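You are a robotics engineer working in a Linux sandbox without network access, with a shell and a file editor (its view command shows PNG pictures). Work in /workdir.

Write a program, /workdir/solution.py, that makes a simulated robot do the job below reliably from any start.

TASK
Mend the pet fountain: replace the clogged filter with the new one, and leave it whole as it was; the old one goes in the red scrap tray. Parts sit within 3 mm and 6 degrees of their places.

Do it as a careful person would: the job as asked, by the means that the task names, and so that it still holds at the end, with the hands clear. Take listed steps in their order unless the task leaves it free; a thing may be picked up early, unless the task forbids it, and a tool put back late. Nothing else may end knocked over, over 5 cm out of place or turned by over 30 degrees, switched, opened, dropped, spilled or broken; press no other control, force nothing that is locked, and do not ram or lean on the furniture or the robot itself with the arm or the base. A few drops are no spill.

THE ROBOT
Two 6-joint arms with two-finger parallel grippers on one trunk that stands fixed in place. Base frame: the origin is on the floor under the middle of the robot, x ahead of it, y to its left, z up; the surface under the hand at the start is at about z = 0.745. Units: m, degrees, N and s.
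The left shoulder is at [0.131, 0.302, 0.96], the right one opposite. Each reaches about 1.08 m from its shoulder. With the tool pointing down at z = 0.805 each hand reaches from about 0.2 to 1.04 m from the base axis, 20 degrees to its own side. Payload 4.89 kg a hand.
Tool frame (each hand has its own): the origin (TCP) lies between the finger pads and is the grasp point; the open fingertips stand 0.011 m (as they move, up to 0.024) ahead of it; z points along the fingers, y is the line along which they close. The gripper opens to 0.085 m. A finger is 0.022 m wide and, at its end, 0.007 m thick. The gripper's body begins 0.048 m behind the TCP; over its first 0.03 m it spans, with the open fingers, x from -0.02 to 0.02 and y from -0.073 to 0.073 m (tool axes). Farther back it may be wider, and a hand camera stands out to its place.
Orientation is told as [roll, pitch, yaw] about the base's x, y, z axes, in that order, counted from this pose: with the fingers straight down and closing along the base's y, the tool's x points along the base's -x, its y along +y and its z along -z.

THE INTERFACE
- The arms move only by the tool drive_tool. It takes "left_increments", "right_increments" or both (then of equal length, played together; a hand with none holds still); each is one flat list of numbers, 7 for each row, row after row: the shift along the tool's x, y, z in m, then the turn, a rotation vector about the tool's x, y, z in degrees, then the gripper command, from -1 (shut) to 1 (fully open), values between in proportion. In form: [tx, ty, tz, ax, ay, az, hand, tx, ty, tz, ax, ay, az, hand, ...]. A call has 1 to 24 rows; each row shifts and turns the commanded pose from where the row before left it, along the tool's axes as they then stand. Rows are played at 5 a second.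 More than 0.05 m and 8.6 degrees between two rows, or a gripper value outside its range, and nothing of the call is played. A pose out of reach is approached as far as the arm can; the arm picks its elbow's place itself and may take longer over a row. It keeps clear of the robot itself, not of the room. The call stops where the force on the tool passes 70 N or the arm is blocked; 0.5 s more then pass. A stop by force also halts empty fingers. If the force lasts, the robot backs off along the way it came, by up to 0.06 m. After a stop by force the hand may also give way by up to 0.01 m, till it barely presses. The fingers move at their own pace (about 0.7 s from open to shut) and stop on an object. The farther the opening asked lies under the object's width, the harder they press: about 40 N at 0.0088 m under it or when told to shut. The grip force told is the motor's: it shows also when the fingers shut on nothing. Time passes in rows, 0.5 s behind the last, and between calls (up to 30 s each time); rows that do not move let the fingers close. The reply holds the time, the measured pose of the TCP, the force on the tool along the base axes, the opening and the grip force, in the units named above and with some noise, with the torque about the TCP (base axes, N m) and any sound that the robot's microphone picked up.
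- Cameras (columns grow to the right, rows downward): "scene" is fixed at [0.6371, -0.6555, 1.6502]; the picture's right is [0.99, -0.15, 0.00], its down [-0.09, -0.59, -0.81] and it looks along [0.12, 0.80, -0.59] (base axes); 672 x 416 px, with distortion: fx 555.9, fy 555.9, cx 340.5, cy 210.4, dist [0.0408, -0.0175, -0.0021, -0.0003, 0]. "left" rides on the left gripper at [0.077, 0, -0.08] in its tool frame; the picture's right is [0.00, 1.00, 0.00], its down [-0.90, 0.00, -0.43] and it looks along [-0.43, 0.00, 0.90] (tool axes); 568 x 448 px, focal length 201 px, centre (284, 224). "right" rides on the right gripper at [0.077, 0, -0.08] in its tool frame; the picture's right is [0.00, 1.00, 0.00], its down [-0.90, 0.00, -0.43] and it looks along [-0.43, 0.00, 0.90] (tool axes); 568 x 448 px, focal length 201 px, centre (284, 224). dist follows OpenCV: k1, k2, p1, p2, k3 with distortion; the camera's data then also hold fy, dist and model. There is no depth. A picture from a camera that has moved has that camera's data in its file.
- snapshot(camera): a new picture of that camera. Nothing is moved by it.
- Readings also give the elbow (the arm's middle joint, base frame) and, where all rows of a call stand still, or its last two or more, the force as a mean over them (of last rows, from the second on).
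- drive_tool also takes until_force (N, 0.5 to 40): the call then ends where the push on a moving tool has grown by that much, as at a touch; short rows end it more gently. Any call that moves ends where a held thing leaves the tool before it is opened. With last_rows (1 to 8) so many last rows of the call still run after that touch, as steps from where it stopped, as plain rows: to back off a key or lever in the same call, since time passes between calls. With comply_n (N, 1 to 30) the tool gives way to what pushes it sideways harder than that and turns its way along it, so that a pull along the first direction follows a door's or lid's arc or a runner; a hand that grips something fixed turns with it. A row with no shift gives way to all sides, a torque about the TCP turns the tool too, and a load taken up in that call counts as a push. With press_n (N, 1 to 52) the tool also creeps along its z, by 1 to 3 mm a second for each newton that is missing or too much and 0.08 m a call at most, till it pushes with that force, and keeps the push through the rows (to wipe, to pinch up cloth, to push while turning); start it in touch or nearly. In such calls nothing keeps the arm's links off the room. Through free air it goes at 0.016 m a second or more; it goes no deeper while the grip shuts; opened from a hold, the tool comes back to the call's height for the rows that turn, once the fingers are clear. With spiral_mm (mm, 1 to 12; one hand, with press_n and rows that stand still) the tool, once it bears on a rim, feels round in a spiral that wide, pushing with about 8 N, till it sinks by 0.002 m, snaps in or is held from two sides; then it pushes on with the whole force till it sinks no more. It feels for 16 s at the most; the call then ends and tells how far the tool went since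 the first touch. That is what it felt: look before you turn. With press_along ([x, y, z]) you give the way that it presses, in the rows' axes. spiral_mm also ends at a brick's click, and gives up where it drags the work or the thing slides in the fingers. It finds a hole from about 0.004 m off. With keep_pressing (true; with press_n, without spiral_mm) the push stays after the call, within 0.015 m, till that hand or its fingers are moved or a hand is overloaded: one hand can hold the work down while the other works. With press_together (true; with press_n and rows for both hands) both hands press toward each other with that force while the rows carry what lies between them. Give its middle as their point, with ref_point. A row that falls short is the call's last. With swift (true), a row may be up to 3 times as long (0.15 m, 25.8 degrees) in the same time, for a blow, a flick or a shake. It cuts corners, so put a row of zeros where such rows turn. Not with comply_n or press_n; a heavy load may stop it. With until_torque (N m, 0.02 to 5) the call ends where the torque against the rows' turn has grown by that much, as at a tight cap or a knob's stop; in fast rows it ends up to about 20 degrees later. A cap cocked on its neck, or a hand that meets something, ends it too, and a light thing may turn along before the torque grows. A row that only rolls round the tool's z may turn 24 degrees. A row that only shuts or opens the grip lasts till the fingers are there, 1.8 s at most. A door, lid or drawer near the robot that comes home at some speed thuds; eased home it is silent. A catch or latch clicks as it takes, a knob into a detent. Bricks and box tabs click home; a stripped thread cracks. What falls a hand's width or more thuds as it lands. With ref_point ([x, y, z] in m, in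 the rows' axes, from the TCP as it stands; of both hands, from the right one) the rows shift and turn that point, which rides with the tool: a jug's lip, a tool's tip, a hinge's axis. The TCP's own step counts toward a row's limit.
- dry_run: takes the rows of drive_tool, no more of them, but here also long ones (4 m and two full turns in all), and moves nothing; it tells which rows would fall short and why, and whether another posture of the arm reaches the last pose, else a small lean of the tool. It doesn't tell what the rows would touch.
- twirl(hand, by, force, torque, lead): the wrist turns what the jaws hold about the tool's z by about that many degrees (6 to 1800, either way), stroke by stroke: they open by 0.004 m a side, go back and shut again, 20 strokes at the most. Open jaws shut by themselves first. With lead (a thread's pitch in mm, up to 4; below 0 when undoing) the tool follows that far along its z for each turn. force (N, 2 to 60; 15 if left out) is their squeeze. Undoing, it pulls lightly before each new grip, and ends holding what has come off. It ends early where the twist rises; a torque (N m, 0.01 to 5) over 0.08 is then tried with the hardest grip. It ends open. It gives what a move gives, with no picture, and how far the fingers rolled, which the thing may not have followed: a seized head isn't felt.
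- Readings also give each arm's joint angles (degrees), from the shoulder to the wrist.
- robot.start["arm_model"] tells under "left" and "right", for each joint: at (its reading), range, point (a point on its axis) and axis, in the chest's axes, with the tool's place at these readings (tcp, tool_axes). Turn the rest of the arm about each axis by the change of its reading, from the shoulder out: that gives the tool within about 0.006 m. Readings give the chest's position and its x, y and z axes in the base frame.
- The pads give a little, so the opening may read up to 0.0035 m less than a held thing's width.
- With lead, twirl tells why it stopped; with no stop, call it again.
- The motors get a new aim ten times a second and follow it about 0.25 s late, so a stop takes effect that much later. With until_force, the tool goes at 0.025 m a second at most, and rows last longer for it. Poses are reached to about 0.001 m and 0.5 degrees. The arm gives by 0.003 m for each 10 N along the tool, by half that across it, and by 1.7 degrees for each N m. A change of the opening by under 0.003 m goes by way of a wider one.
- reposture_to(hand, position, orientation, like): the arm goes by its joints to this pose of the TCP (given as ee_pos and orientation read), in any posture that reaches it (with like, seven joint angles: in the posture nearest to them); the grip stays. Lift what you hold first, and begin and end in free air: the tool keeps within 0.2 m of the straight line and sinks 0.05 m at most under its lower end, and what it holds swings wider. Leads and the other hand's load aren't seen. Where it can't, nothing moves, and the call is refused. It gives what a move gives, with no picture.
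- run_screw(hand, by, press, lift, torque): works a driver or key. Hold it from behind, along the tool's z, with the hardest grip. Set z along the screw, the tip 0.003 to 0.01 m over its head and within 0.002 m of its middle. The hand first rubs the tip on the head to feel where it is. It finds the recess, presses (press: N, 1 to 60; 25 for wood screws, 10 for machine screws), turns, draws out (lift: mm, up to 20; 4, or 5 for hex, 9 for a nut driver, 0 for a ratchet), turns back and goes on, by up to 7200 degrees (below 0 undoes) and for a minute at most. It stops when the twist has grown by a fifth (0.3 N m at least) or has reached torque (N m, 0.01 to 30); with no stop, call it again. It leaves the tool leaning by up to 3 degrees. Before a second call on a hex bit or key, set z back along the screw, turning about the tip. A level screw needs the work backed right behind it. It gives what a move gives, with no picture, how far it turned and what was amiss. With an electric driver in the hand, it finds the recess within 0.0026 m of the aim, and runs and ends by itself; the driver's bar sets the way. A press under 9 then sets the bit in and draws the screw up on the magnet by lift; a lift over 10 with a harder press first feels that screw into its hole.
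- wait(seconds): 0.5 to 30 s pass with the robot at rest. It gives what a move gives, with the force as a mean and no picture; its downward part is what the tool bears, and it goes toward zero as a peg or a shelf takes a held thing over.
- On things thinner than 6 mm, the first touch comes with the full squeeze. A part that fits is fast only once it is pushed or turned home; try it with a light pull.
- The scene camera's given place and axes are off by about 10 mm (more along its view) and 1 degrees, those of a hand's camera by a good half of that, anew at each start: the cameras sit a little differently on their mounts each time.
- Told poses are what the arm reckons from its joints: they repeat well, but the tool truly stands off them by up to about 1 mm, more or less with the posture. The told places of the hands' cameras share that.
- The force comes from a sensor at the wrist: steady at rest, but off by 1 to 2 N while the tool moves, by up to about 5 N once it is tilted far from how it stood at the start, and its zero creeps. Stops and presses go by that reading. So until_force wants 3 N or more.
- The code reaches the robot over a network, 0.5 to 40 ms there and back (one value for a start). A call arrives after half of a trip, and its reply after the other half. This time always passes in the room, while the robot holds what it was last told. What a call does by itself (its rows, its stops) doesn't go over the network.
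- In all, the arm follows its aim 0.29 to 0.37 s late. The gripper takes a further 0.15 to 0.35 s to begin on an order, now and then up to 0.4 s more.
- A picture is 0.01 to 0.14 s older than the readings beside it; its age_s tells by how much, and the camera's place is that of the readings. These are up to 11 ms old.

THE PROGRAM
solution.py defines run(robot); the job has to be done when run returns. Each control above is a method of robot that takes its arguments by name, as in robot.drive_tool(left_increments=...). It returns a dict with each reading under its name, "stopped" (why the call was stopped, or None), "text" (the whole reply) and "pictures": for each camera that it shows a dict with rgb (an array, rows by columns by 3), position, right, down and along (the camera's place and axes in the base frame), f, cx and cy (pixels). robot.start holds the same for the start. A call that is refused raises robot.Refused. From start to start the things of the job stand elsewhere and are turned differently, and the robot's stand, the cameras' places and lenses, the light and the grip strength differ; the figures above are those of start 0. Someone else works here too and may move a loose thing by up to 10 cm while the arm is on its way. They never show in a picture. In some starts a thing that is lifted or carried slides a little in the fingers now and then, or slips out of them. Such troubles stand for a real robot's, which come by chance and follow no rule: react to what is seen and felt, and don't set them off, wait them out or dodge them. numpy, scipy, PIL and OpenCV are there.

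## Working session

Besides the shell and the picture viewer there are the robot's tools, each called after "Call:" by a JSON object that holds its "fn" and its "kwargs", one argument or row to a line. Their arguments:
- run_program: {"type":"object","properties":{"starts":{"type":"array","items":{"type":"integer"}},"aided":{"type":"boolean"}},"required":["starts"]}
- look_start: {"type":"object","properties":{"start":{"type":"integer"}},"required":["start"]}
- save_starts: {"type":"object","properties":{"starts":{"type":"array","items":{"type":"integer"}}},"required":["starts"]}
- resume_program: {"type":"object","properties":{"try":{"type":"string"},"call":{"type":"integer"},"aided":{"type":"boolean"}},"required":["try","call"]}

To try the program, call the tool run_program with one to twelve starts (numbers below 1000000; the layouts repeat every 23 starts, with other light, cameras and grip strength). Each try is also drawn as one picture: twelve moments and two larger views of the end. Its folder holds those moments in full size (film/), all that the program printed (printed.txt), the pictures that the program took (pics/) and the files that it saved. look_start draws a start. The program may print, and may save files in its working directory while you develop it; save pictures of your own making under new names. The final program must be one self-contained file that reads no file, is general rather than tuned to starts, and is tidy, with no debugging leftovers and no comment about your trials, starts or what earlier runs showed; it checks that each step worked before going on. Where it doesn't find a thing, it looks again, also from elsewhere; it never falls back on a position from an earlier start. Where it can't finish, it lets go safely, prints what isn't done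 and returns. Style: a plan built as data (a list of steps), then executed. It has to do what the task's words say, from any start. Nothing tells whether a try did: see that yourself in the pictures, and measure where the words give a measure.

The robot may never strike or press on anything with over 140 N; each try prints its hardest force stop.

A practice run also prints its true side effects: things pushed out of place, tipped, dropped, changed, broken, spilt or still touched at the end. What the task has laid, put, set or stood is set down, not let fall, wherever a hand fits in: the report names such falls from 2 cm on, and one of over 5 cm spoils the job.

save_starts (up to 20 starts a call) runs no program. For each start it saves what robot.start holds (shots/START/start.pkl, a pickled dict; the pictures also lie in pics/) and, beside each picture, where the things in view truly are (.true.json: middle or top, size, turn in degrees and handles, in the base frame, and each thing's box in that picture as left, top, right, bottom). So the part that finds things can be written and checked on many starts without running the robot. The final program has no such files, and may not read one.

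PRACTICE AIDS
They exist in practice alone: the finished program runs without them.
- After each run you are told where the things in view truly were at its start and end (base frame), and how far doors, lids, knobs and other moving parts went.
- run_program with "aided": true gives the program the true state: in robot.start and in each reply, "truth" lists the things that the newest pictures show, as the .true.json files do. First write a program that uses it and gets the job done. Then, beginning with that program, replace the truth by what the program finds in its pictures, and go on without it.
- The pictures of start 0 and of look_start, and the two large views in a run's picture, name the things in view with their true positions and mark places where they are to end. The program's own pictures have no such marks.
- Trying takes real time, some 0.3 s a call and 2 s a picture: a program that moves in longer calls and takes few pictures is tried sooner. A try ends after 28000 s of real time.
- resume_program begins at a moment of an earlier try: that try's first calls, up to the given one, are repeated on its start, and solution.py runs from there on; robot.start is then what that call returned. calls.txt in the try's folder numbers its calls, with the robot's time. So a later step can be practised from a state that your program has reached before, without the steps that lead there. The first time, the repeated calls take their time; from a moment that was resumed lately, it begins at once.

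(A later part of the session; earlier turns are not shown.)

```bash
cd /workdir && cat src/a_head.py src/b_view.py src/c_parts.py
```

```text
"""Replace the clogged filter of the pet fountain.

The left hand does the repair and sees with its own camera, which it first calibrates on the
fountain. The right hand slides the leaflet stand out of the left arm's way and back again.
Lengths are in metres and angles in degrees. The place of a round part is the middle of its foot.
"""
from contextlib import suppress
from copy import copy
from dataclasses import dataclass
from functools import cache

import cv2
import numpy as np
from scipy.optimize import least_squares, minimize
from scipy.spatial.transform import Rotation

UP = np.array([0.0, 0.0, 1.0])
FLAT = np.array([1.0, 1.0, 0.0])
TABLE_Z, BOARD_Z, TRAY_FLOOR_Z = 0.745, 0.755, 0.759
WIDEST = 0.085
CAMERA = np.array([0.077, 0.0, -0.08])


class Trouble(Exception):
    """The job can't be finished."""


class Setback(Exception):
    """A step went wrong in a way that another try may mend."""


# ---------------------------------------------------------------- geometry

def heading(angle):
    angle = np.radians(angle)
    return np.stack([np.cos(angle), np.sin(angle), 0.0 * angle], -1)


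def bearing(vector):
    return float(np.degrees(np.arctan2(vector[1], vector[0])))


def apart(a, b):
    """The distance of two places as seen from above."""
    return np.linalg.norm((np.asarray(a) - b)[..., :2], axis=-1)


def at_height(place, z):
    return place * FLAT + z * UP


def turned(vector):
    """The matrix of a rotation vector in radians."""
    return Rotation.from_rotvec(vector).as_matrix()


def climb(worth, start, steps):
    """The nearest peak of a function, and its height."""
    simplex = np.vstack([start, start + np.diag(steps)])
    result = minimize(lambda x: -worth(x), start, method="Nelder-Mead", options={"initial_simplex": simplex})
    return result.x, -float(result.fun)


def posture(roll, pitch, yaw):
    """The tool's axes, as columns, for an orientation as the robot tells it."""
    turn = Rotation.from_euler("xyz", [roll, pitch, yaw], degrees=True)
    return turn.as_matrix() @ np.diag([-1.0, 1.0, -1.0])


def leaning(azimuth, tilt):
    """Fingers down and tilted toward an azimuth, with the camera on the upper side."""
    return posture(0, tilt, azimuth - 180)


def fingertip(opening):
    """How far the fingertips stand ahead of the TCP; their links swing forward as they shut."""
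    return np.sqrt(0.0571 ** 2 - (opening / 2 - 0.0049) ** 2) - 0.032


@cache
def gripper_blocks(opening):
    """The corners of convex blocks that cover the gripper, in the tool's frame."""
    y, z = opening / 2, fingertip(opening)
    pad = [(y, z), (y + 0.007, z), (y + 0.011, z - 0.04), (y, z - 0.04)]
    outer = [(y + 0.004, z - 0.038), (y + 0.016, z - 0.038), (y + 0.032, z - 0.05),
             (y + 0.032, z - 0.062), (0.05, -0.08), (0.02, -0.08)]
    inner = [(y + 0.001, z - 0.042), (y + 0.014, z - 0.042), (y + 0.014, z - 0.05),
             (0.022, -0.08), (0.006, -0.08)]
    palm = [(0.0, -0.052), (0.03, -0.052), (0.03, -0.08), (0.0, -0.08)]
    return [np.array([(front * x, side * b, c) for b, c in corners for front in (1, -1)])
            for x, corners in ((0.011, pad), (0.0135, outer), (0.0195, inner), (0.021, palm))
            for side in (1, -1)]


# ---------------------------------------------------------------- pictures

class View:
    """One picture of the left hand's camera."""

    def __init__(self, picture, tool, opening, mount, balance):
        self.rgb = np.asarray(picture["rgb"], np.float32) * np.float32(balance)
        self.focal = picture["f"]
        self.middle = np.array([picture["cx"], picture["cy"]]) - 0.5
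        self.told_eye = np.array(picture["position"])
        self.told_axes = np.array([picture["right"], picture["down"], picture["along"]])
        self.remount(mount)
        self.free = np.zeros(self.rgb.shape[:2], np.float32)
        self.free[2:-2, 2:-2] = 1
        tcp, axes = tool
        for block in gripper_blocks(round(float(opening), 4)):
            self.hide(tcp + block @ axes.T)

    def remount(self, mount):
        """Correct the told camera by a shift and a turn in its own axes."""
        self.eye = self.told_eye + mount[:3] @ self.told_axes
        self.axes = turned(mount[3:6]) @ self.told_axes

    def mask(self, corners):
        """The pixels of the convex body with these corners."""
        points = np.linspace(corners[:, None], corners, 12).reshape(-1, 3)
        points = points[(points - self.eye) @ self.axes[2] > 0.015]
        mask = np.zeros_like(self.free)
        if len(points):
            hull = cv2.convexHull(self.pixel(points).round().astype(np.int32))
            cv2.fillConvexPoly(mask, hull, 1)
            cv2.polylines(mask, [hull], True, 1, 3)
        return mask

    def hide(self, corners):
        """Leave a convex body out of all searches."""
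        self.free *= 1 - self.mask(corners)

    def pixel(self, points):
        local = (points - self.eye) @ self.axes.T
        return self.middle + self.focal * local[..., :2] / np.maximum(local[..., 2:], 1e-3)

    def onto(self, pixels, z):
        """Where the rays through these pixels meet the height z."""
        rays = (pixels - self.middle) / self.focal @ self.axes[:2] + self.axes[2]
        return self.eye + rays * (z - self.eye[2]) / np.minimum(rays[..., 2:], -1e-3)

    def grain(self, point):
        """The size of a pixel at a point."""
        return max(float((point - self.eye) @ self.axes[2]), 0.05) / self.focal

    def sample(self, image, points, how=cv2.INTER_CUBIC):
        pixels = self.pixel(points).astype(np.float32)
        return cv2.remap(image, pixels[..., 0], pixels[..., 1], how)

    def sees(self, points):
        return self.sample(self.free, points, cv2.INTER_NEAREST) > 0


def square(middle, half, step):
    """A level grid of points."""
    ticks = np.arange(-round(half / step), round(half / step) + 1) * step
    x, y = np.meshgrid(ticks, ticks)
    return middle + np.stack([x, y, 0 * x], -1)


def ramp(value, low, high):
    return np.clip((value - low) / (high - low), 0, 1)


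# Measures of colour that depend little on the light.

def yellowness(rgb):
    return ramp((rgb[..., 1] - rgb[..., 2]) / (rgb[..., 0] + 12), 0.38, 0.5)


def blueness(rgb):
    return ramp(coolness(rgb), 0.17, 0.35)


def redness(rgb):
    return ramp((rgb[..., 0] - rgb[..., 1:].max(-1)) / (rgb[..., 0] + 20), 0.35, 0.5)


def woodness(rgb):
    return ramp((rgb[..., 0] - rgb[..., 2]) / (rgb[..., 0] + 20), 0.17, 0.3)


def darkness(rgb):
    return -np.log(np.maximum(rgb.max(-1), 0) + 20)


def coolness(rgb):
    return (rgb[..., 2] - rgb[..., 0]) / (np.maximum(rgb[..., 2], 0) + 20)


def slateness(rgb):
    return darkness(rgb) + 3 * np.clip(coolness(rgb), -0.15, 0.15) - 1.5 * ramp(coolness(rgb), 0.25, 0.4)


def blue_tint(rgb):
    return ramp(coolness(rgb), -0.03, 0.2)


def green_tint(rgb):
    return ramp((rgb[..., 1] - rgb[..., 0]) / (rgb[..., 1] + 20), -0.05, 0.2)


def grime(rgb, blotch):
    """How mottled and brown an image is; a blotch is so many pixels wide."""
    dark = darkness(rgb)
    mottle = cv2.GaussianBlur(np.abs(dark - cv2.GaussianBlur(dark, (0, 0), blotch)), (0, 0), blotch / 2)
    brown = ramp((rgb[..., 1] - rgb[..., 2]) / (rgb[..., 1] + 20), 0.03, 0.12)
    return ramp(mottle, 0.03, 0.12) * cv2.blur(brown, (3, 3))


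# Each of these takes strips of colour that run outward across a circle, three samples to the
# pixel. It returns a curve that peaks on the circle, and how much each peak is to be trusted.

def outward(strip, pixels):
    return np.roll(strip, -round(3 * pixels), 1)


def colour_step(strip):
    step = np.linalg.norm(outward(strip, 0.7) - outward(strip, -0.7), axis=-1)
    return step / (strip.mean((1, 2))[:, None] + 30)


def edge_of(kind, drop):
    def edge(strip):
        step, inside = colour_step(strip), kind(strip)
        return step, ramp(step, 0.03, 0.15) * ramp(outward(inside, -2) - outward(inside, 2), 0, drop)
    return edge


def slate_edge(strip):
    step, dark, cool = colour_step(strip), darkness(strip), coolness(strip)
    drops = [ramp(outward(kind, -2) - outward(kind, 2), 0, drop) for kind, drop in ((dark, 0.3), (cool, 0.1))]
    return step, ramp(step, 0.02, 0.1) * np.maximum(*drops)


def light_edge(sign):
    def edge(strip):
        light = strip.mean(-1)
        step = sign * (outward(light, 0.7) - outward(light, -0.7)) / (light.mean(1)[:, None] + 30)
        return step, ramp(step, 0.01, 0.06)
    return edge


def blue_rim(strip):
    step = (outward(strip, -0.7) - outward(strip, 0.7))[..., 0] / (strip.mean((1, 2))[:, None] + 30)
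    tint = coolness(strip)
    return step, ramp(step, 0.02, 0.1) * ramp(outward(tint, 0.7) - outward(tint, -2), 0.01, 0.06)


def line_of(kind):
    def line(strip):
        tint = cv2.blur(kind(strip), (3, 1))
        sides = outward(tint, 2.7), outward(tint, -2.7)
        return tint - np.mean(sides, 0), ramp(tint - np.max(sides, 0), 0.02, 0.15)
    return line


def green_edge(strip):
    step = colour_step(strip)
    green = (strip[..., 1] - strip[..., 0]) / (strip[..., 1] + 20)
    return step, ramp(step, 0.05, 0.2) * ramp(outward(green, -1.3) - outward(green, 2), -0.03, 0.05)


# ---------------------------------------------------------------- the things of the job

@dataclass(frozen=True)
class Part:
    name: str
    seat: float         # its foot above the bowl's foot in the whole fountain
    profile: tuple      # the radii and heights of circles that span it
    waist: float = 0.0  # the width at which it is gripped
    bite: float = 0.0   # the fingers' lowest corner above its foot
    colour: object = None
    circles: tuple = ()     # what is seen from above, if not its outline: profiles, with their finders
    mouths: tuple = ()      # the radius and height of the dark hole in its foot and in its top

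    @property
    def radius(self):
        return max(self.profile)[0]

    @property
    def height(self):
        return self.profile[-1][1]

    def hull(self, foot, margin):
        """The corners of a prism round it when it stands there."""
        rim = foot + heading(np.arange(0, 360, 30)) * (self.radius + margin)
        return np.vstack([rim, rim + self.height * UP])

    def depth(self, rise):
        """How far it reaches below its middle when its axis has this upward share."""
        return max(radius * np.sqrt(max(1 - rise ** 2, 0)) - (height - self.height / 2) * rise
                   for radius, height in self.profile)


def outlined(name, seat, profile, bite, colour, finder, mouths):
    """A part that is found by its outline and gripped where it is widest."""
    return Part(name, seat, profile, round(2 * max(profile)[0], 3), bite, colour, ((profile, finder),), mouths)


SPOUT = outlined("spout", 0.097, ((0.006, 0), (0.0182, 0.0048), (0.0182, 0.0135), (0.015, 0.017)), 0.002,
                 yellowness, edge_of(yellowness, 0.6), ((0.0055, 0), (0.005, 0.0143)))
DOME = outlined("dome", 0.071, ((0.027, 0), (0.027, 0.0098), (0.024, 0.015), (0.02, 0.019), (0.01, 0.023)), 0.0015,
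                blueness, edge_of(blueness, 0.6), ((0.007, 0), (0.007, 0.023)))
CAGE = outlined("cage", 0.015, ((0.027, 0), (0.027, 0.034)), 0.012, slateness, slate_edge, (None, (0.0075, 0.034)))
DISC = Part("disc", 0.049, ((0.078, 0), (0.078, 0.004), (0.016, 0.022)), 0.032, 0.006)
OLD_FILTER = Part("clogged filter", 0.027, ((0.023, 0), (0.023, 0.018)), 0.046, 0.002,
                  green_tint, ((((0.023, 0.018),), green_edge),))
NEW_FILTER = Part("new filter", 0.027, ((0.023, 0), (0.023, 0.018)), 0.046, 0.002,
                  blue_tint, ((((0.0212, 0.018),), blue_rim),))
BOWL = Part("bowl", 0.0, ((0.087, 0), (0.087, 0.062)),
            circles=((((0.086, 0.062),), light_edge(-1)), (((0.0815, 0.062),), light_edge(1))))
FILTERS = (OLD_FILTER, NEW_FILTER)      # alike at both ends, with a coloured rim on each
PARTS = (*FILTERS, CAGE, DISC, DOME, SPOUT)

POST_HEIGHT = 0.105
CARRY_Z = BOARD_Z + POST_HEIGHT + 0.015
HOLE_RING, HOLE_HEIGHT, HOLE_COUNT = 0.062, 0.0035, 24
SPOUT_MOUTH = 0.0143
SLOT_COUNT = 18


@dataclass
class Sighting:
    place: np.ndarray
    quality: float          # how well it fits what is seen, from 0 to 1
    axis: tuple = (0.0, 0.0, 1.0)

    def middle(self, part):
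        return self.place + part.height / 2 * np.array(self.axis)

    def reversed(self, part):
        return Sighting(self.place + part.height * np.array(self.axis), self.quality, -np.array(self.axis))

    def tilt(self):
        return float(np.degrees(np.arccos(np.clip(self.axis[2], -1, 1))))

# ---------------------------------------------------------------- finding round parts

SPOKES = heading(np.arange(0, 360, 5.0))


def outline(view, foot, profile):
    """For each spoke, the point of a turned body that is seen farthest out."""
    radius, height = np.array(profile).T
    drop = view.eye[2] - foot[2]
    reach = (radius * drop + (SPOKES @ (foot - view.eye))[:, None] * height) / (drop - height)
    widest = reach.argmax(1)
    return foot + SPOKES * radius[widest, None] + UP * height[widest, None]


def trace(view, points, spokes, finder, margin):
    """Search for an edge along a spoke through each point. Returns those in sight, their misfits and weights."""
    step = view.grain(points.mean(0)) / 3
    half = int(np.ceil(margin / step))
    offsets = np.arange(-half - 12, half + 13) * step
    strips = points[:, None] + spokes[:, None] * offsets[:, None]
    curve, trust = finder(view.sample(view.rgb, strips))
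    free = view.sees(strips)
    before, after = np.roll(curve, 1, 1), np.roll(curve, -1, 1)
    peaks = (curve > before) & (curve >= after) & (np.abs(offsets) <= half * step) & free
    worth = peaks * trust * (1 - 0.5 * (offsets / (half * step)) ** 2)
    best = np.arange(len(spokes)), worth.argmax(1)
    bend = np.minimum(before[best] - 2 * curve[best] + after[best], -1e-9)
    misfit = offsets[best[1]] + step * np.clip((before[best] - after[best]) / (2 * bend), -1, 1)
    seen = free[:, half + 9:half + 16].all(1)
    return points[seen], spokes[seen], misfit[seen], (peaks * trust)[best][seen]


def robust_change(rows, misfit, trust, grain, width, stiffness, drawn):
    """Solve rows @ change = misfit, heedless of outliers and drawn toward a change with some stiffness."""
    change = np.zeros(rows.shape[1])
    for scale in np.geomspace(width, 0.0002, 6):
        weight = trust / (1 + ((misfit - rows @ change) / np.maximum(scale, 0.5 * grain)) ** 2) ** 2 / grain ** 2
        weighted = rows.T * weight
        change = np.linalg.solve(weighted @ rows + np.diag(stiffness), weighted @ misfit + stiffness * drawn)
    return change


def fit_circles(views, part, guess, doubt, margin):
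    """Fit a part's place to its circles in some views; doubt is that of the guess's height."""
    foot, quality = np.array(guess, float), 0.0
    pairs = [(view, circle) for view in views for circle in part.circles]
    for width in (margin, margin / 2, 0.002, 0.0015):
        rows, misfits, trusts, grains = [], [], [], []
< truncated lines 386-414 >
...ot, part):
    """Colours from the part's top, between its hole and its rim."""
    radii = np.linspace(0.55, 0.8, 4) * part.radius
    points = foot + part.height * UP * (0.7 if part is DOME else 1) + SPOKES[:, None] * radii[:, None]
    return view.sample(view.rgb, points)[view.sees(points)]


def looks_like(view, foot, part):
    """Whether the top of what stands there has the part's colour and texture."""
    if part is BOWL:
        return True
    colours = face(view, foot, part)
    if len(colours) < 60:
        return False
    if part is SPOUT or part is DOME:
        return part.colour(colours).mean() > 0.65
    light = colours.mean(1)
    mottled = np.median(np.abs(np.diff(light))) / (light.mean() + 10)
    cool = np.median(coolness(colours))
    if part is OLD_FILTER:
        return mottled > 0.09 and cool < -0.07
    return mottled < 0.09 and (0.02 < cool < 0.22 if part is CAGE else abs(cool) < 0.16)


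def dark_dots(view):
    """The pixels of all small round dark spots."""
    light = cv2.GaussianBlur(np.log(view.rgb.mean(2) + 20), (0, 0), 1.3)
    xx, yy, xy = (cv2.Sobel(light, -1, a, b) for a, b in ((2, 0), (0, 2), (1, 1)))
    mean, split = (xx + yy) / 2, np.hypot((xx - yy) / 2, xy)
    round_ = mean - split
    peaks = (round_ == cv2.dilate(round_, np.ones((5, 5)))) & (round_ > 0.012) & (split < 0.6 * mean)
    y, x = np.nonzero(peaks & (view.free > 0))
    shifts = [(a - b) / (2 * np.minimum(a - 2 * mean[y, x] + b, -1e-9))
              for a, b in ((mean[y, x - 1], mean[y, x + 1]), (mean[y - 1, x], mean[y + 1, x]))]
    return np.stack([x, y], 1) + np.clip(np.stack(shifts, 1), -1, 1)


def disc_holes(pose):
    """The holes of a disc with this place, turn, and tilt as a rotation vector."""
    ring = HOLE_RING * heading(pose[3] + np.arange(HOLE_COUNT) * 360 / HOLE_COUNT) + HOLE_HEIGHT * UP
    return pose[:3] + Rotation.from_rotvec([pose[4], pose[5], 0]).apply(ring)


def match_holes(view, dots, pose, slack):
    """Which holes have a dot within the slack, those dots, and how many holes are in sight."""
    holes = disc_holes(pose)
    gaps = np.linalg.norm(view.pixel(holes)[:, None] - dots, axis=2)
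    seen = view.sees(holes[None])[0]
    found = seen & (gaps.min(1) * view.grain(pose[:3]) < slack)
    return found, dots[gaps.argmin(1)[found]], int(seen.sum())


def fit_disc(view, guess, span, doubt):
    """Find the disc by its ring of holes, within span of the guess."""
    dots, starts, step = dark_dots(view), [], 0.002
    if len(dots) < 8:
        return Sighting(guess, 0.0)
    for z in guess[2] + 0.005 * np.arange(-round(2 * doubt / 0.005), round(2 * doubt / 0.005) + 1):
        spots = view.onto(dots, z + HOLE_HEIGHT)
        spots = spots[apart(spots, guess) < span + HOLE_RING + 0.005]
        middles = square(at_height(guess, z), span, step)
        cells = ((spots[:, None] - HOLE_RING * heading(np.arange(0, 360, 1.0)) - middles[0, 0]) / step)
        cells = cells[..., :2].round().astype(int).reshape(-1, 2)
        inside = ((cells >= 0) & (cells < len(middles))).all(1)
        phases = np.tile(np.exp(1j * np.radians(HOLE_COUNT * np.arange(0, 360, 1.0))), len(spots))
        votes = np.zeros(middles.shape[:2], complex)
        np.add.at(votes, (cells[inside, 1], cells[inside, 0]), phases[inside])
        votes = cv2.blur(votes.real, (2, 2)) + 1j * cv2.blur(votes.imag, (2, 2))
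        top = np.unravel_index(np.abs(votes).argmax(), votes.shape)
        turn = np.degrees(np.angle(votes[top])) / HOLE_COUNT
        starts.append((abs(votes[top]), np.r_[middles[top] - FLAT * step / 2, turn, 0, 0]))
    best = Sighting(guess, 0.0)
    for _, pose in sorted(starts, key=lambda start: -start[0])[:3]:
        for slack in (0.005, 0.004, 0.003, 0.002):
            found, pixels, _ = match_holes(view, dots, pose, slack)
            if found.sum() < 7:
                break
            pose = least_squares(
                lambda p: np.r_[(view.pixel(disc_holes(p)[found]) - pixels).ravel(), 3 * p[4:]],
                pose, loss="soft_l1", f_scale=0.4, x_scale=[1e-3, 1e-3, 1e-3, 1, 0.01, 0.01]).x
        else:
            found, _, in_sight = match_holes(view, dots, pose, 0.0012)
            quality = found.sum() / max(in_sight, 10)
            if quality > best.quality:
                best = Sighting(pose[:3], quality, turned([*pose[4:], 0])[:, 2])
    return best


def likely_places(view, part, guess, span, count, standing=True):
    """The places within span of the guess where the picture is most like the part."""
    step = 0.001 if span < 0.05 else 0.002
    level = {DOME: 0.3, CAGE: 0.8}.get(part, 1.0) * part.height
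    points = square(guess + level * UP, span + part.radius + 0.012, step)
    rgb, seen = view.sample(view.rgb, points, cv2.INTER_LINEAR), view.sees(points).astype(np.float32)
    around = np.linalg.norm(square(np.zeros(3), part.radius + 0.012, step), axis=-1)

    def mean(image, low, high):
        band = ((around >= low) & (around <= high)).astype(np.float32)
        weight = cv2.filter2D(seen, -1, band / band.sum())
        return cv2.filter2D(image * seen, -1, band / band.sum()) / np.maximum(weight, 0.05), weight

    def contrast(image, inner, outer):
        (first, weight), (second, _) = mean(image, *inner), mean(image, *outer)
        return (first - second) * ramp(weight, 0.2, 0.5)

    edge = part.radius
    body, beyond = (0.45 * edge, edge - 0.001), (edge + 0.002, edge + 0.008)
    if part is BOWL:
        light, rim = -darkness(rgb), (0.082, 0.0855)
        score = contrast(light, rim, (0.077, 0.081)) + contrast(light, rim, (0.087, 0.091))
    elif part is NEW_FILTER and standing:
        tint, rim = blue_tint(rgb), (edge - 0.002, edge + 0.001)
        score = np.minimum(contrast(tint, rim, (0.014, 0.018)), contrast(tint, rim, beyond))
    elif part is NEW_FILTER:
        tint = cv2.morphologyEx(blue_tint(rgb), cv2.MORPH_TOPHAT, np.ones((round(0.01 / step),) * 2))
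        score = contrast(tint, (0, edge + 0.002), (edge + 0.005, edge + 0.012))
    else:
        likeness = grime(rgb, 0.004 / step) if part is OLD_FILTER else part.colour(rgb)
        score = contrast(likeness, body if standing and part is not CAGE else (0, edge), beyond)
    score[apart(points, guess) > span] = -1
    places = []
    for _ in range(count):
        top = np.unravel_index(score.argmax(), score.shape)
        if score[top] > 0:
            places.append(points[top] - level * UP)
            score[apart(points, points[top]) < (0.012 if standing else 0.03)] = -1
    return places


ENOUGH = {BOWL: 0.45, OLD_FILTER: 0.25, SPOUT: 0.45}       # their edges are faint or often hidden


def sight(view, part, guess, span, doubt):
    """The part standing within span of the guess, or None."""
    if part is DISC:
        sightings = [fit_disc(view, guess, span, doubt)]
    else:
        places = [guess] + likely_places(view, part, guess, span, 2 if span < 0.05 else 6)
        sightings = [fit_circles([view], part, place, doubt, 0.005) for place in places]
        sightings = [s for s in sightings if s.quality > 0 and looks_like(view, s.place, part)]
    sightings = [s for s in sightings if s.quality > ENOUGH.get(part, 0.6)]
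    return max(sightings, key=lambda s: s.quality, default=None)


# ---------------------------------------------------------------- finding parts that have fallen

def across(axis):
    """Unit vectors all round an axis."""
    first = np.cross(axis, UP if abs(axis[2]) < 0.9 else heading(0))
    first /= np.linalg.norm(first)
    return SPOKES[::2, :2] @ np.array([first, np.cross(axis, first)])


def unit(vectors):
    return vectors / np.maximum(np.linalg.norm(vectors, axis=-1, keepdims=True), 1e-9)


def contour(view, part, middle, axis):
    """Points on a part's outline, or on the visible rims of a filter, and the spokes across that line."""
    round_ = across(axis)
    if part in FILTERS:
        ends, radial = np.repeat([[1], [-1]], len(round_), 0) * axis, np.vstack([round_, round_])
        points = middle + 0.0223 * radial + 0.008 * ends
        facing = np.maximum(*[(way * unit(view.eye - points)).sum(1) for way in (ends, radial)]) > 0.1
        points, along = points[facing], np.cross(axis, radial[facing])
    else:
        corners = np.vstack([middle + radius * round_ + (z - part.height / 2) * axis for radius, z in part.profile])
        pixels = view.pixel(corners).astype(np.float32)
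        hull = cv2.convexHull(pixels, returnPoints=False)[:, 0]
        hull = np.r_[hull, hull[0]]
        run = np.r_[0, np.linalg.norm(np.diff(pixels[hull], axis=0), axis=1).cumsum()]
        side, share = np.divmod(np.interp(np.linspace(0, run[-1], 49)[:-1], run, np.arange(len(run))), 1)
        along = np.diff(corners[hull], axis=0)[side.astype(int)]
        points = corners[hull[side.astype(int)]] + share[:, None] * along
    return points, unit(np.cross(along, points - view.eye))


def fit_contours(views, part, middle, axis):
    """Fit a part that lies anyhow to its contours in some views."""
    finder = line_of(part.colour) if part in FILTERS else part.circles[0][1]
    for width in (0.005, 0.004, 0.003, 0.002, 0.002):
        traces = [trace(view, *contour(view, part, middle, axis), finder, width) for view in views]
        grain = np.concatenate([np.full(len(found[0]), view.grain(middle)) for view, found in zip(views, traces)])
        points, spokes, misfit, trust = map(np.concatenate, zip(*traces))
        rows = np.hstack([spokes, np.cross(points - middle, spokes)])
        change = robust_change(rows, misfit, trust, grain, width, 1 / np.repeat([0.003, 0.15], 3) ** 2, 0)
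        middle, axis = middle + change[:3], turned(change[3:]) @ axis
    good = ramp(trust, 0.1, 0.5) / (1 + ((misfit - rows @ change) / (0.7 * grain)) ** 2)
    return Sighting(middle - part.height / 2 * axis, good.sum() / max(len(good), 36 * len(views)), axis)


def fit_lying(views, part, guess):
    """The likeliest way in which a part lies near the guess, but for which end is which."""
    images = [cv2.GaussianBlur(part.colour(view.rgb), (0, 0), 0.0015 / view.grain(guess)) for view in views]
    offsets = (0, -0.004, 0.004) if part in FILTERS else (-0.0025, 0.0025)

    def score(middles, axis):
        total, middle = 0, middles.mean(0)
        for view, image in zip(views, images):
            points, spokes = contour(view, part, middle, axis)
            points = points + (middles - middle)[:, None]
            on, *off = (view.sample(image, points + offset * spokes, cv2.INTER_LINEAR) for offset in offsets)
            total += (np.minimum(on - np.max(off, 0), 0.8) * view.sees(points)).mean(1)
        return total

    leans = ((0, 1), (30, 6), (60, 12), (90, 12), (120, 12), (150, 6), (180, 1))
    layers = [square(views[0].onto(views[0].pixel(guess), z), 0.015, 0.003).reshape(-1, 3)
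              for z in np.arange(TABLE_Z + 0.008, CARRY_Z + 0.01, 0.006)]
    starts = []
    for tilt, count in leans[:4] if part in FILTERS or part is CAGE else leans:
        for azimuth in np.arange(count) * 360 / count:
            axis = -leaning(azimuth, tilt)[:, 2]
            scores = np.concatenate([score(layer, axis) for layer in layers])
            starts.append((scores.max() + (tilt % 180 == 0), np.vstack(layers)[scores.argmax()], axis))
    starts.sort(key=lambda start: -start[0])
    return max((fit_contours(views, part, *start[1:]) for start in starts[:10]), key=lambda seen: seen.quality)


def fit_slots(views, middle):
    """How the cage lies near a place, by the slots in its wall, but for which end is which."""
    def slots(view):
        width = int(0.004 / view.grain(middle)) + 2
        lines = cv2.morphologyEx(darkness(view.rgb), cv2.MORPH_TOPHAT, np.ones((width, width)))
        return cv2.GaussianBlur(np.minimum(lines, 0.5), (0, 0), 0.001 / view.grain(middle)) * view.free

    def ripple(pose):
        axes, total = leaning(*pose[3:]), 0
        radial = SPOKES @ axes.T
        wall = pose[:3] + CAGE.radius * radial + np.linspace(-0.009, 0.009, 7)[:, None, None] * axes[:, 2]
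        for view, image in zip(views, images):
            facing = ramp(radial @ unit(view.eye - pose[:3]), 0.2, 0.5)
            total += abs(np.fft.fft(view.sample(image, wall, cv2.INTER_LINEAR).mean(0) * facing)[SLOT_COUNT])
        return total / len(views)

    images = [slots(view) for view in views]
    starts = [np.r_[middle, azimuth, tilt] for tilt in range(0, 91, 15) for azimuth in range(0, 360, 15)]
    fits = [climb(ripple, start, [0.004] * 3 + [12, 12]) for start in sorted(starts, key=ripple)[-4:]]
    pose, worth = max(fits, key=lambda fit: fit[1])
    axis = -leaning(*pose[3:])[:, 2]
    quality = (min(worth / 1.3, 1.0) + fit_contours(views, CAGE, pose[:3], axis).quality) / 2
    return Sighting(pose[:3] - CAGE.height / 2 * axis, quality, axis)


def fit_tilted_disc(view, guess, span):
    """Find the disc, however it leans, by seeing it from cameras that lean with it."""
    sightings = [fit_disc(view, guess, span, 0.02)]
    for turn in (turned(np.radians(20) * spoke) for spoke in SPOKES[::9]):
        tilted = copy(view)
        tilted.eye, tilted.axes = guess + (view.eye - guess) @ turn, view.axes @ turn
        seen = fit_disc(tilted, guess, span, 0.025)
        sightings.append(Sighting(guess + turn @ (seen.place - guess), seen.quality, turn @ seen.axis))
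    return max(sightings, key=lambda seen: seen.quality)


def mouths_match(views, part, seen):
    """How well the holes in a part's ends are seen where they should be; an end without one is neutral."""
    def shade(view, radius, height):
        return darkness(view.sample(view.rgb, seen.place + height * seen.axis + radius * across(seen.axis)[None]))

    def match(view, radius, height):
        return np.tanh(4 * (shade(view, radius - 0.0015, height) - shade(view, radius + 0.0015, height))).mean()

    neutral = 0.38
    matches = [match(view, *mouth) if mouth else neutral for view in views for end, mouth in zip((-1, 1), part.mouths)
               if end * seen.axis @ unit(view.eye - seen.middle(part)) > 0.25]
    return np.mean(matches or neutral)


def fit_fallen(views, part, guess):
    """How a part lies near the guess, with its top at the right end."""
    seen = fit_lying(views, part, guess)
    if part in FILTERS:
        return seen if seen.axis[2] > 0 else seen.reversed(part)
    if part is CAGE:
        seen = fit_slots(views, seen.middle(part))
    other = seen.reversed(part) if part is CAGE else fit_contours(views, part, seen.middle(part), -seen.axis)
    return max(seen, other, key=lambda seen: seen.quality + mouths_match(views, part, seen))


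def fallen_guesses(view, part, middle):
    """Where a part may be lying round a place, as far as one view tells."""
    if part is DISC:
        return [fit_tilted_disc(view, middle + 0.03 * UP, 0.2)]
    places = likely_places(view, part, middle, 0.25, 2, standing=False)
    return [fit_lying([view], part, place + part.height / 2 * UP) for place in places]
```

```bash
cd /workdir && cat src/d_scene.py src/e_arm.py
```

```text
# ---------------------------------------------------------------- finding the flat things

@dataclass
class Frame:
    """The place and turn of a thing that stands level."""
    place: np.ndarray
    yaw: float

    def axes(self):
        return np.stack([heading(self.yaw), heading(self.yaw + 90), UP], 1)

    def at(self, local):
        return self.place + np.asarray(local) @ self.axes().T

    def local(self, points):
        return (points - self.place) @ self.axes()

    def toward(self, goal, share):
        return Frame(self.place + share * (goal.place - self.place), self.yaw + share * (goal.yaw - self.yaw))


def rectangle(half_x, half_y, z):
    return np.array([(-half_x, -half_y, z), (half_x, -half_y, z), (half_x, half_y, z), (-half_x, half_y, z)])


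# The faces of each thing in its own frame, which lies on the table.
BOARD = [rectangle(0.33, 0.16, 0.01)]
TRAY = [rectangle(0.055, 0.045, 0.032), rectangle(0.055, 0.045, 0.011)]
LEAFLET = [np.array([(-0.21, -0.095, 0.0), (0.21, -0.095, 0.0), (0.21, 0.058, 0.265), (-0.21, 0.058, 0.265)]),
           rectangle(0.21, 0.096, 0.002)]


def edge_pairs(faces, margin):
    """Points just inside and just outside the edges of some rectangles."""
    pairs = []
    for corners in faces:
        for start, end in zip(corners, np.roll(corners, -1, 0)):
            out = (start + end) / 2 - corners.mean(0)
            out *= margin / np.linalg.norm(out)
            pairs += [(point - out, point + out) for point in np.linspace(start, end, 14)[1:-1]]
    return np.array(pairs)


def fit_frame(views, kind, faces, places, yaws, coarse):
    """The frame in which the faces' edges best part the pixels of a kind from the others."""
    def scorer(margin, blur):
        images = [cv2.GaussianBlur(kind(view.rgb), (0, 0), blur) for view in views]
        pairs = edge_pairs(faces, margin)

        def score(places, yaw):
            points = places[:, None] + Frame(np.zeros(3), yaw).at(pairs.reshape(-1, 3))
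            total = 0
            for view, image in zip(views, images):
                value, seen = view.sample(image, points, cv2.INTER_LINEAR), view.sees(points)
                total += ((value[:, ::2] - value[:, 1::2]) * (seen[:, ::2] & seen[:, 1::2])).mean(1)
            return total / len(views)
        return score

    rough = scorer(coarse, 2)
    scores = np.array([rough(places, yaw) for yaw in yaws])
    turn, spot = np.unravel_index(scores.argmax(), scores.shape)
    pose, steps = np.r_[places[spot, :2], yaws[turn]], [coarse / 2, coarse / 2, 2]
    for score in (rough, scorer(0.004, 1)):
        pose, worth = climb(lambda pose: score(at_height(pose, TABLE_Z)[None], pose[2])[0], pose, steps)
    return Frame(at_height(pose, TABLE_Z), float(pose[2])), worth


def not_wood(rgb):
    return 1 - woodness(rgb)


def find_board(views):
    places = square(np.array([0.8, 0.2, TABLE_Z]), 0.45, 0.025).reshape(-1, 3)
    board, score = fit_frame(views, not_wood, BOARD, places, np.arange(-45, 135, 5), 0.02)
    return board if score > 0.25 else None


def find_leaflet(views, board):
    places = square(board.at([0, 0.45, 0]), 0.35, 0.02).reshape(-1, 3)
    places = places[board.local(places)[:, 1] > 0.2]
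    leaflet, score = fit_frame(views, not_wood, LEAFLET, places, board.yaw + np.arange(-40, 41, 5), 0.018)
    return leaflet if score > 0.15 else None


def find_tray(views, board):
    points = square(board.at([0, 0, 0.03]), 0.5, 0.005)
    red = sum(view.sample(redness(view.rgb), points) * view.sees(points) for view in views)
    red = cv2.blur(red, (15, 15)) * (np.abs(board.local(points)[..., 1]) < 0.3)
    places = square(at_height(points[np.unravel_index(red.argmax(), red.shape)], TABLE_Z), 0.03, 0.006)
    tray, score = fit_frame(views, redness, TRAY, places.reshape(-1, 3), board.yaw + np.arange(-90, 90, 10), 0.008)
    return tray if score > 0.15 else None


def find_fountain(view, board):
    """Roughly where the fountain stands, by its yellow spout."""
    points = square(at_height(board.place, BOARD_Z + SPOUT.seat + SPOUT.height), 0.35, 0.002)
    yellow = cv2.GaussianBlur(view.sample(yellowness(view.rgb), points) * view.sees(points), (0, 0), 5)
    blue = cv2.blur(view.sample(blueness(view.rgb), points), (41, 41))
    score = yellow * (blue > 0.03) * (np.abs(board.local(points)[..., 1]) < 0.16)
    top = np.unravel_index(score.argmax(), score.shape)
    return at_height(points[top], BOARD_Z) if score[top] > 0.12 else None


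def table_depth(views, board):
    """How far the table reaches behind the board's middle."""
    along, back = np.meshgrid(np.arange(-0.15, 0.3, 0.01), np.arange(0.3, 0.9, 0.004))
    points = board.at(np.stack([along, back, 0 * back], -1))
    seen = sum(view.sees(points) for view in views).sum(1)
    wood = sum(view.sample(woodness(view.rgb), points) * view.sees(points) for view in views).sum(1)
    return float(back[np.cumsum(wood - 0.5 * seen).argmax(), 0])


def grey_balance(view, board):
    """The factors that make the board grey."""
    points = board.at(square(np.array([-0.2, 0.0, 0.01]), 0.1, 0.004))
    colour = np.median(view.sample(view.rgb, points)[view.sees(points)], 0)
    return colour.mean() / colour


# ---------------------------------------------------------------- calibrating the camera

def spout_mouth(view, guess):
    """The pixel of the dark mouth in the yellow spout, or None."""
    points = square(guess, 0.045, 0.001)
    yellow = cv2.GaussianBlur(view.sample(yellowness(view.rgb), points) * view.sees(points), (0, 0), 9)
    if yellow.max() < 0.2:
        return None
    points = square(points[np.unravel_index(yellow.argmax(), yellow.shape)], 0.012, 0.00025)
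    red = view.sample(view.rgb, points)[..., 0].copy()
    pit = cv2.GaussianBlur(red, (0, 0), 20) - cv2.GaussianBlur(red, (0, 0), 10)
    return view.pixel(points[np.unravel_index(pit.argmax(), pit.shape)])


def adjust_mount(views, unknowns, mouths, holes, scale):
    """Fit the mount, the mouth's place and the disc's pose to these pixels; errors beyond the scale fade."""
    def misfit(unknowns):
        for view in views:
            view.remount(unknowns[:6])
        errors = [0.3 * (view.pixel(unknowns[6:9]) - pixel) for view, pixel in mouths]
        errors += [view.pixel(disc_holes(unknowns[9:])[found]) - pixels for view, found, pixels in holes]
        errors = np.vstack(errors)
        faded = errors / np.sqrt(1 + (errors ** 2).sum(1, keepdims=True) / scale ** 2)
        return np.r_[unknowns[:3] * 40, unknowns[3:6] * 20, faded.ravel()]

    unknowns = least_squares(misfit, unknowns, x_scale="jac").x
    for view in views:
        view.remount(unknowns[:6])
    return unknowns


def fit_mount(views, bowl):
    """The camera's true mount and the disc's place, from pictures of the whole fountain, or None."""
    def holes(pose, slack):
        return [(view, *match_holes(view, spots, pose, slack)[:2]) for view, spots in zip(views, dots)]

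    def share_found(pose, slack):
        return np.mean([found.mean() for _, found, _ in holes(pose, slack)])

    dots, mouth = [dark_dots(view) for view in views], bowl + (SPOUT.seat + SPOUT_MOUTH) * UP
    mouths = [(view, pixel) for view in views if (pixel := spout_mouth(view, mouth)) is not None]
    if len(mouths) < 5:
        return None
    unknowns = np.r_[np.zeros(6), mouth]
    for scale in (6, 3, 1.5, 0.7, 0.4):
        unknowns = adjust_mount(views, unknowns, mouths, [], scale)
    disc = unknowns[6:9] - (SPOUT.seat + SPOUT_MOUTH - DISC.seat) * UP
    poses = [np.r_[disc, turn, 0, 0] for turn in np.arange(0, 360 / HOLE_COUNT)]
    unknowns = np.r_[unknowns, max(poses, key=lambda pose: share_found(pose, 0.002))]
    for slack, scale in ((0.005, 3), (0.004, 1.5), (0.002, 0.6)):
        unknowns = adjust_mount(views, unknowns, mouths, holes(unknowns[9:], slack), scale)
    return (unknowns[:6], unknowns[9:12]) if share_found(unknowns[9:], 0.001) > 0.62 else None

# ---------------------------------------------------------------- the arms

SHOULDERS = {"left": np.array([0.06, 0.42, 0.96]), "right": np.array([0.06, -0.42, 0.96])}
WRIST = 0.242


def arm_pan(side, tcp, axes):
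    """The azimuth of the plane in which an arm bends."""
    reach = tcp - WRIST * axes[:, 2] - SHOULDERS[side]
    offset = np.degrees(np.arcsin(0.134 / max(np.hypot(*reach[:2]), 0.2)))
    return bearing(reach) + np.copysign(offset, SHOULDERS[side][1])


def lean_of(tcp, axes):
    """The left tool's azimuth, counted from the wrist's stop, and its tilt."""
    stop = arm_pan("left", tcp, axes)
    azimuth = stop + (bearing(axes[:, 1]) + 90 - stop) % 360
    return azimuth, float(np.degrees(np.arctan2(axes[:, 2] @ heading(azimuth), -axes[2, 2])))


def way_between(start, end, count):
    """Poses of the left tool on a straight way that doesn't turn the wrist past its stop."""
    leans = np.linspace(lean_of(*start), lean_of(*end), count + 1)
    return [(tcp, leaning(*lean)) for tcp, lean in zip(np.linspace(start[0], end[0], count + 1), leans)][1:]


def arm_shape(side, tcp, axes):
    """Balls that cover an arm with its hand camera, as centres and radii, and the reach to spare."""
    shoulder, wrist, pan = SHOULDERS[side], tcp - WRIST * axes[:, 2], arm_pan(side, tcp, axes)
    sign = np.sign(shoulder[1])
    ahead, outer = heading(pan), heading(pan + 90 * sign)
    link = sign * np.cross(axes[:, 2], outer)
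    link /= np.linalg.norm(link)
    knuckle = wrist - 0.1 * link
    forearm_end = knuckle + 0.127 * outer
    out, up = (forearm_end - shoulder) @ ahead, forearm_end[2] - shoulder[2]
    span = np.hypot(out, up)
    rise = np.arctan2(up, out) + np.arccos(min((0.425 ** 2 + span ** 2 - 0.392 ** 2) / (0.85 * span), 1))
    elbow = shoulder + 0.425 * (np.cos(rise) * ahead + np.sin(rise) * UP) - 0.007 * outer
    camera = tcp + axes @ CAMERA
    limbs = [(elbow - 0.145 * outer, elbow, 0.06), (elbow, forearm_end, 0.045),
             (forearm_end + 0.03 * outer, knuckle, 0.043), (knuckle - 0.045 * link, wrist, 0.043),
             (tcp - 0.28 * axes[:, 2], tcp - 0.11 * axes[:, 2], 0.043),
             (camera - 0.01 * axes[:, 2], camera - 0.03 * axes[:, 2], 0.028)]
    centres = np.vstack([np.linspace(start, end, 12) for start, end, _ in limbs])
    twisted = axes[:, 0] @ link > np.cos(np.radians(8)) or axes[:, 2] @ outer > 0.82
    spare = -1.0 if twisted else min(0.817 - span, np.hypot(*wrist[:2]) - 0.3)
    return centres, np.repeat([radius for *_, radius in limbs], 12), spare


class Arm:
    """Straight moves of one hand, each checked against the robot's reply."""

    def __init__(self, robot, side):
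        self.robot, self.side, self.reply = robot, side, robot.start
        self.place, self.axes = self.measured()
        self.opening = WIDEST
        self.holding = self.slipped = False

    def reading(self, name):
        return np.array(self.reply[f"{self.side}_{name}"])

    def measured(self):
        return self.reading("ee_pos"), posture(*self.reading("orientation"))

    def play(self, steps, **guards):
        """Play these shifts and turns; returns whether a touch that was asked for ended them."""
        grip = self.opening / WIDEST * 2 - 1
        rows = [float(value) for step in steps for value in (*step, grip)]
        self.reply = self.robot.drive_tool(**{f"{self.side}_increments": rows}, **guards)
        stop, (place, axes) = self.reply["stopped"] or "", self.measured()
        lag = Rotation.from_matrix(axes @ self.axes.T).as_rotvec()
        far_off = np.linalg.norm(place - self.place) > 0.004 or np.linalg.norm(lag) > 0.025
        short = "out of reach" in self.reply["text"]
        unloaded = np.linalg.norm(self.reading("force")) < 4.5
        if stop or short or "press_n" in guards or (far_off and unloaded):
            self.place, self.axes = place, axes
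        elif unloaded:
            self.place = self.place + 0.3 * (place - self.place)
            self.axes = turned(0.3 * lag) @ self.axes
        if self.holding and ("left the tool" in stop or self.reading("finger_force") < 3):
            self.open_to(self.opening + 0.03)
            self.slipped = True
            raise Setback("it slipped out of the fingers")
        if stop and not guards and np.any(steps):
            raise Trouble(f"the {self.side} arm was stopped: {stop}")
        if short and far_off and np.any(steps):
            raise Setback(f"the {self.side} arm fell short")
        return bool(stop)

    def go(self, place, axes=None, step=0.04, turn=7.0, **guards):
        """Move straight to a pose; returns whether a touch ended the move."""
        goal = place, self.axes if axes is None else axes
        while True:
            start, distance = (self.place, self.axes), np.linalg.norm(place - self.place)
            if self.side == "left" and axes is not None:
                angle = np.hypot(*np.subtract(lean_of(*goal), lean_of(*start)))
                count = int(max(distance / step, angle / turn)) + 1
                poses = way_between(start, goal, count)
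            else:
                spin = Rotation.from_matrix(self.axes.T @ goal[1]).as_rotvec()
                count = int(max(distance / step, np.degrees(np.linalg.norm(spin)) / turn)) + 1
                poses = [(self.place + share * (place - self.place), self.axes @ turned(share * spin))
                         for share in np.linspace(0, 1, count + 1)[1:]]
            steps = []
            for tcp, after in poses[:24]:
                spin = Rotation.from_matrix(self.axes.T @ after).as_rotvec(degrees=True)
                steps.append(np.r_[self.axes.T @ (tcp - self.place), spin])
                self.place, self.axes = tcp, after
            touched = self.play(steps, **guards)
            if touched or count <= 24:
                return touched

    def open_to(self, opening):
        """Move the fingers; returns the opening that they reach."""
        self.opening, self.holding = min(opening, WIDEST), False
        self.play([np.zeros(6)])
        return float(self.reading("width"))
```

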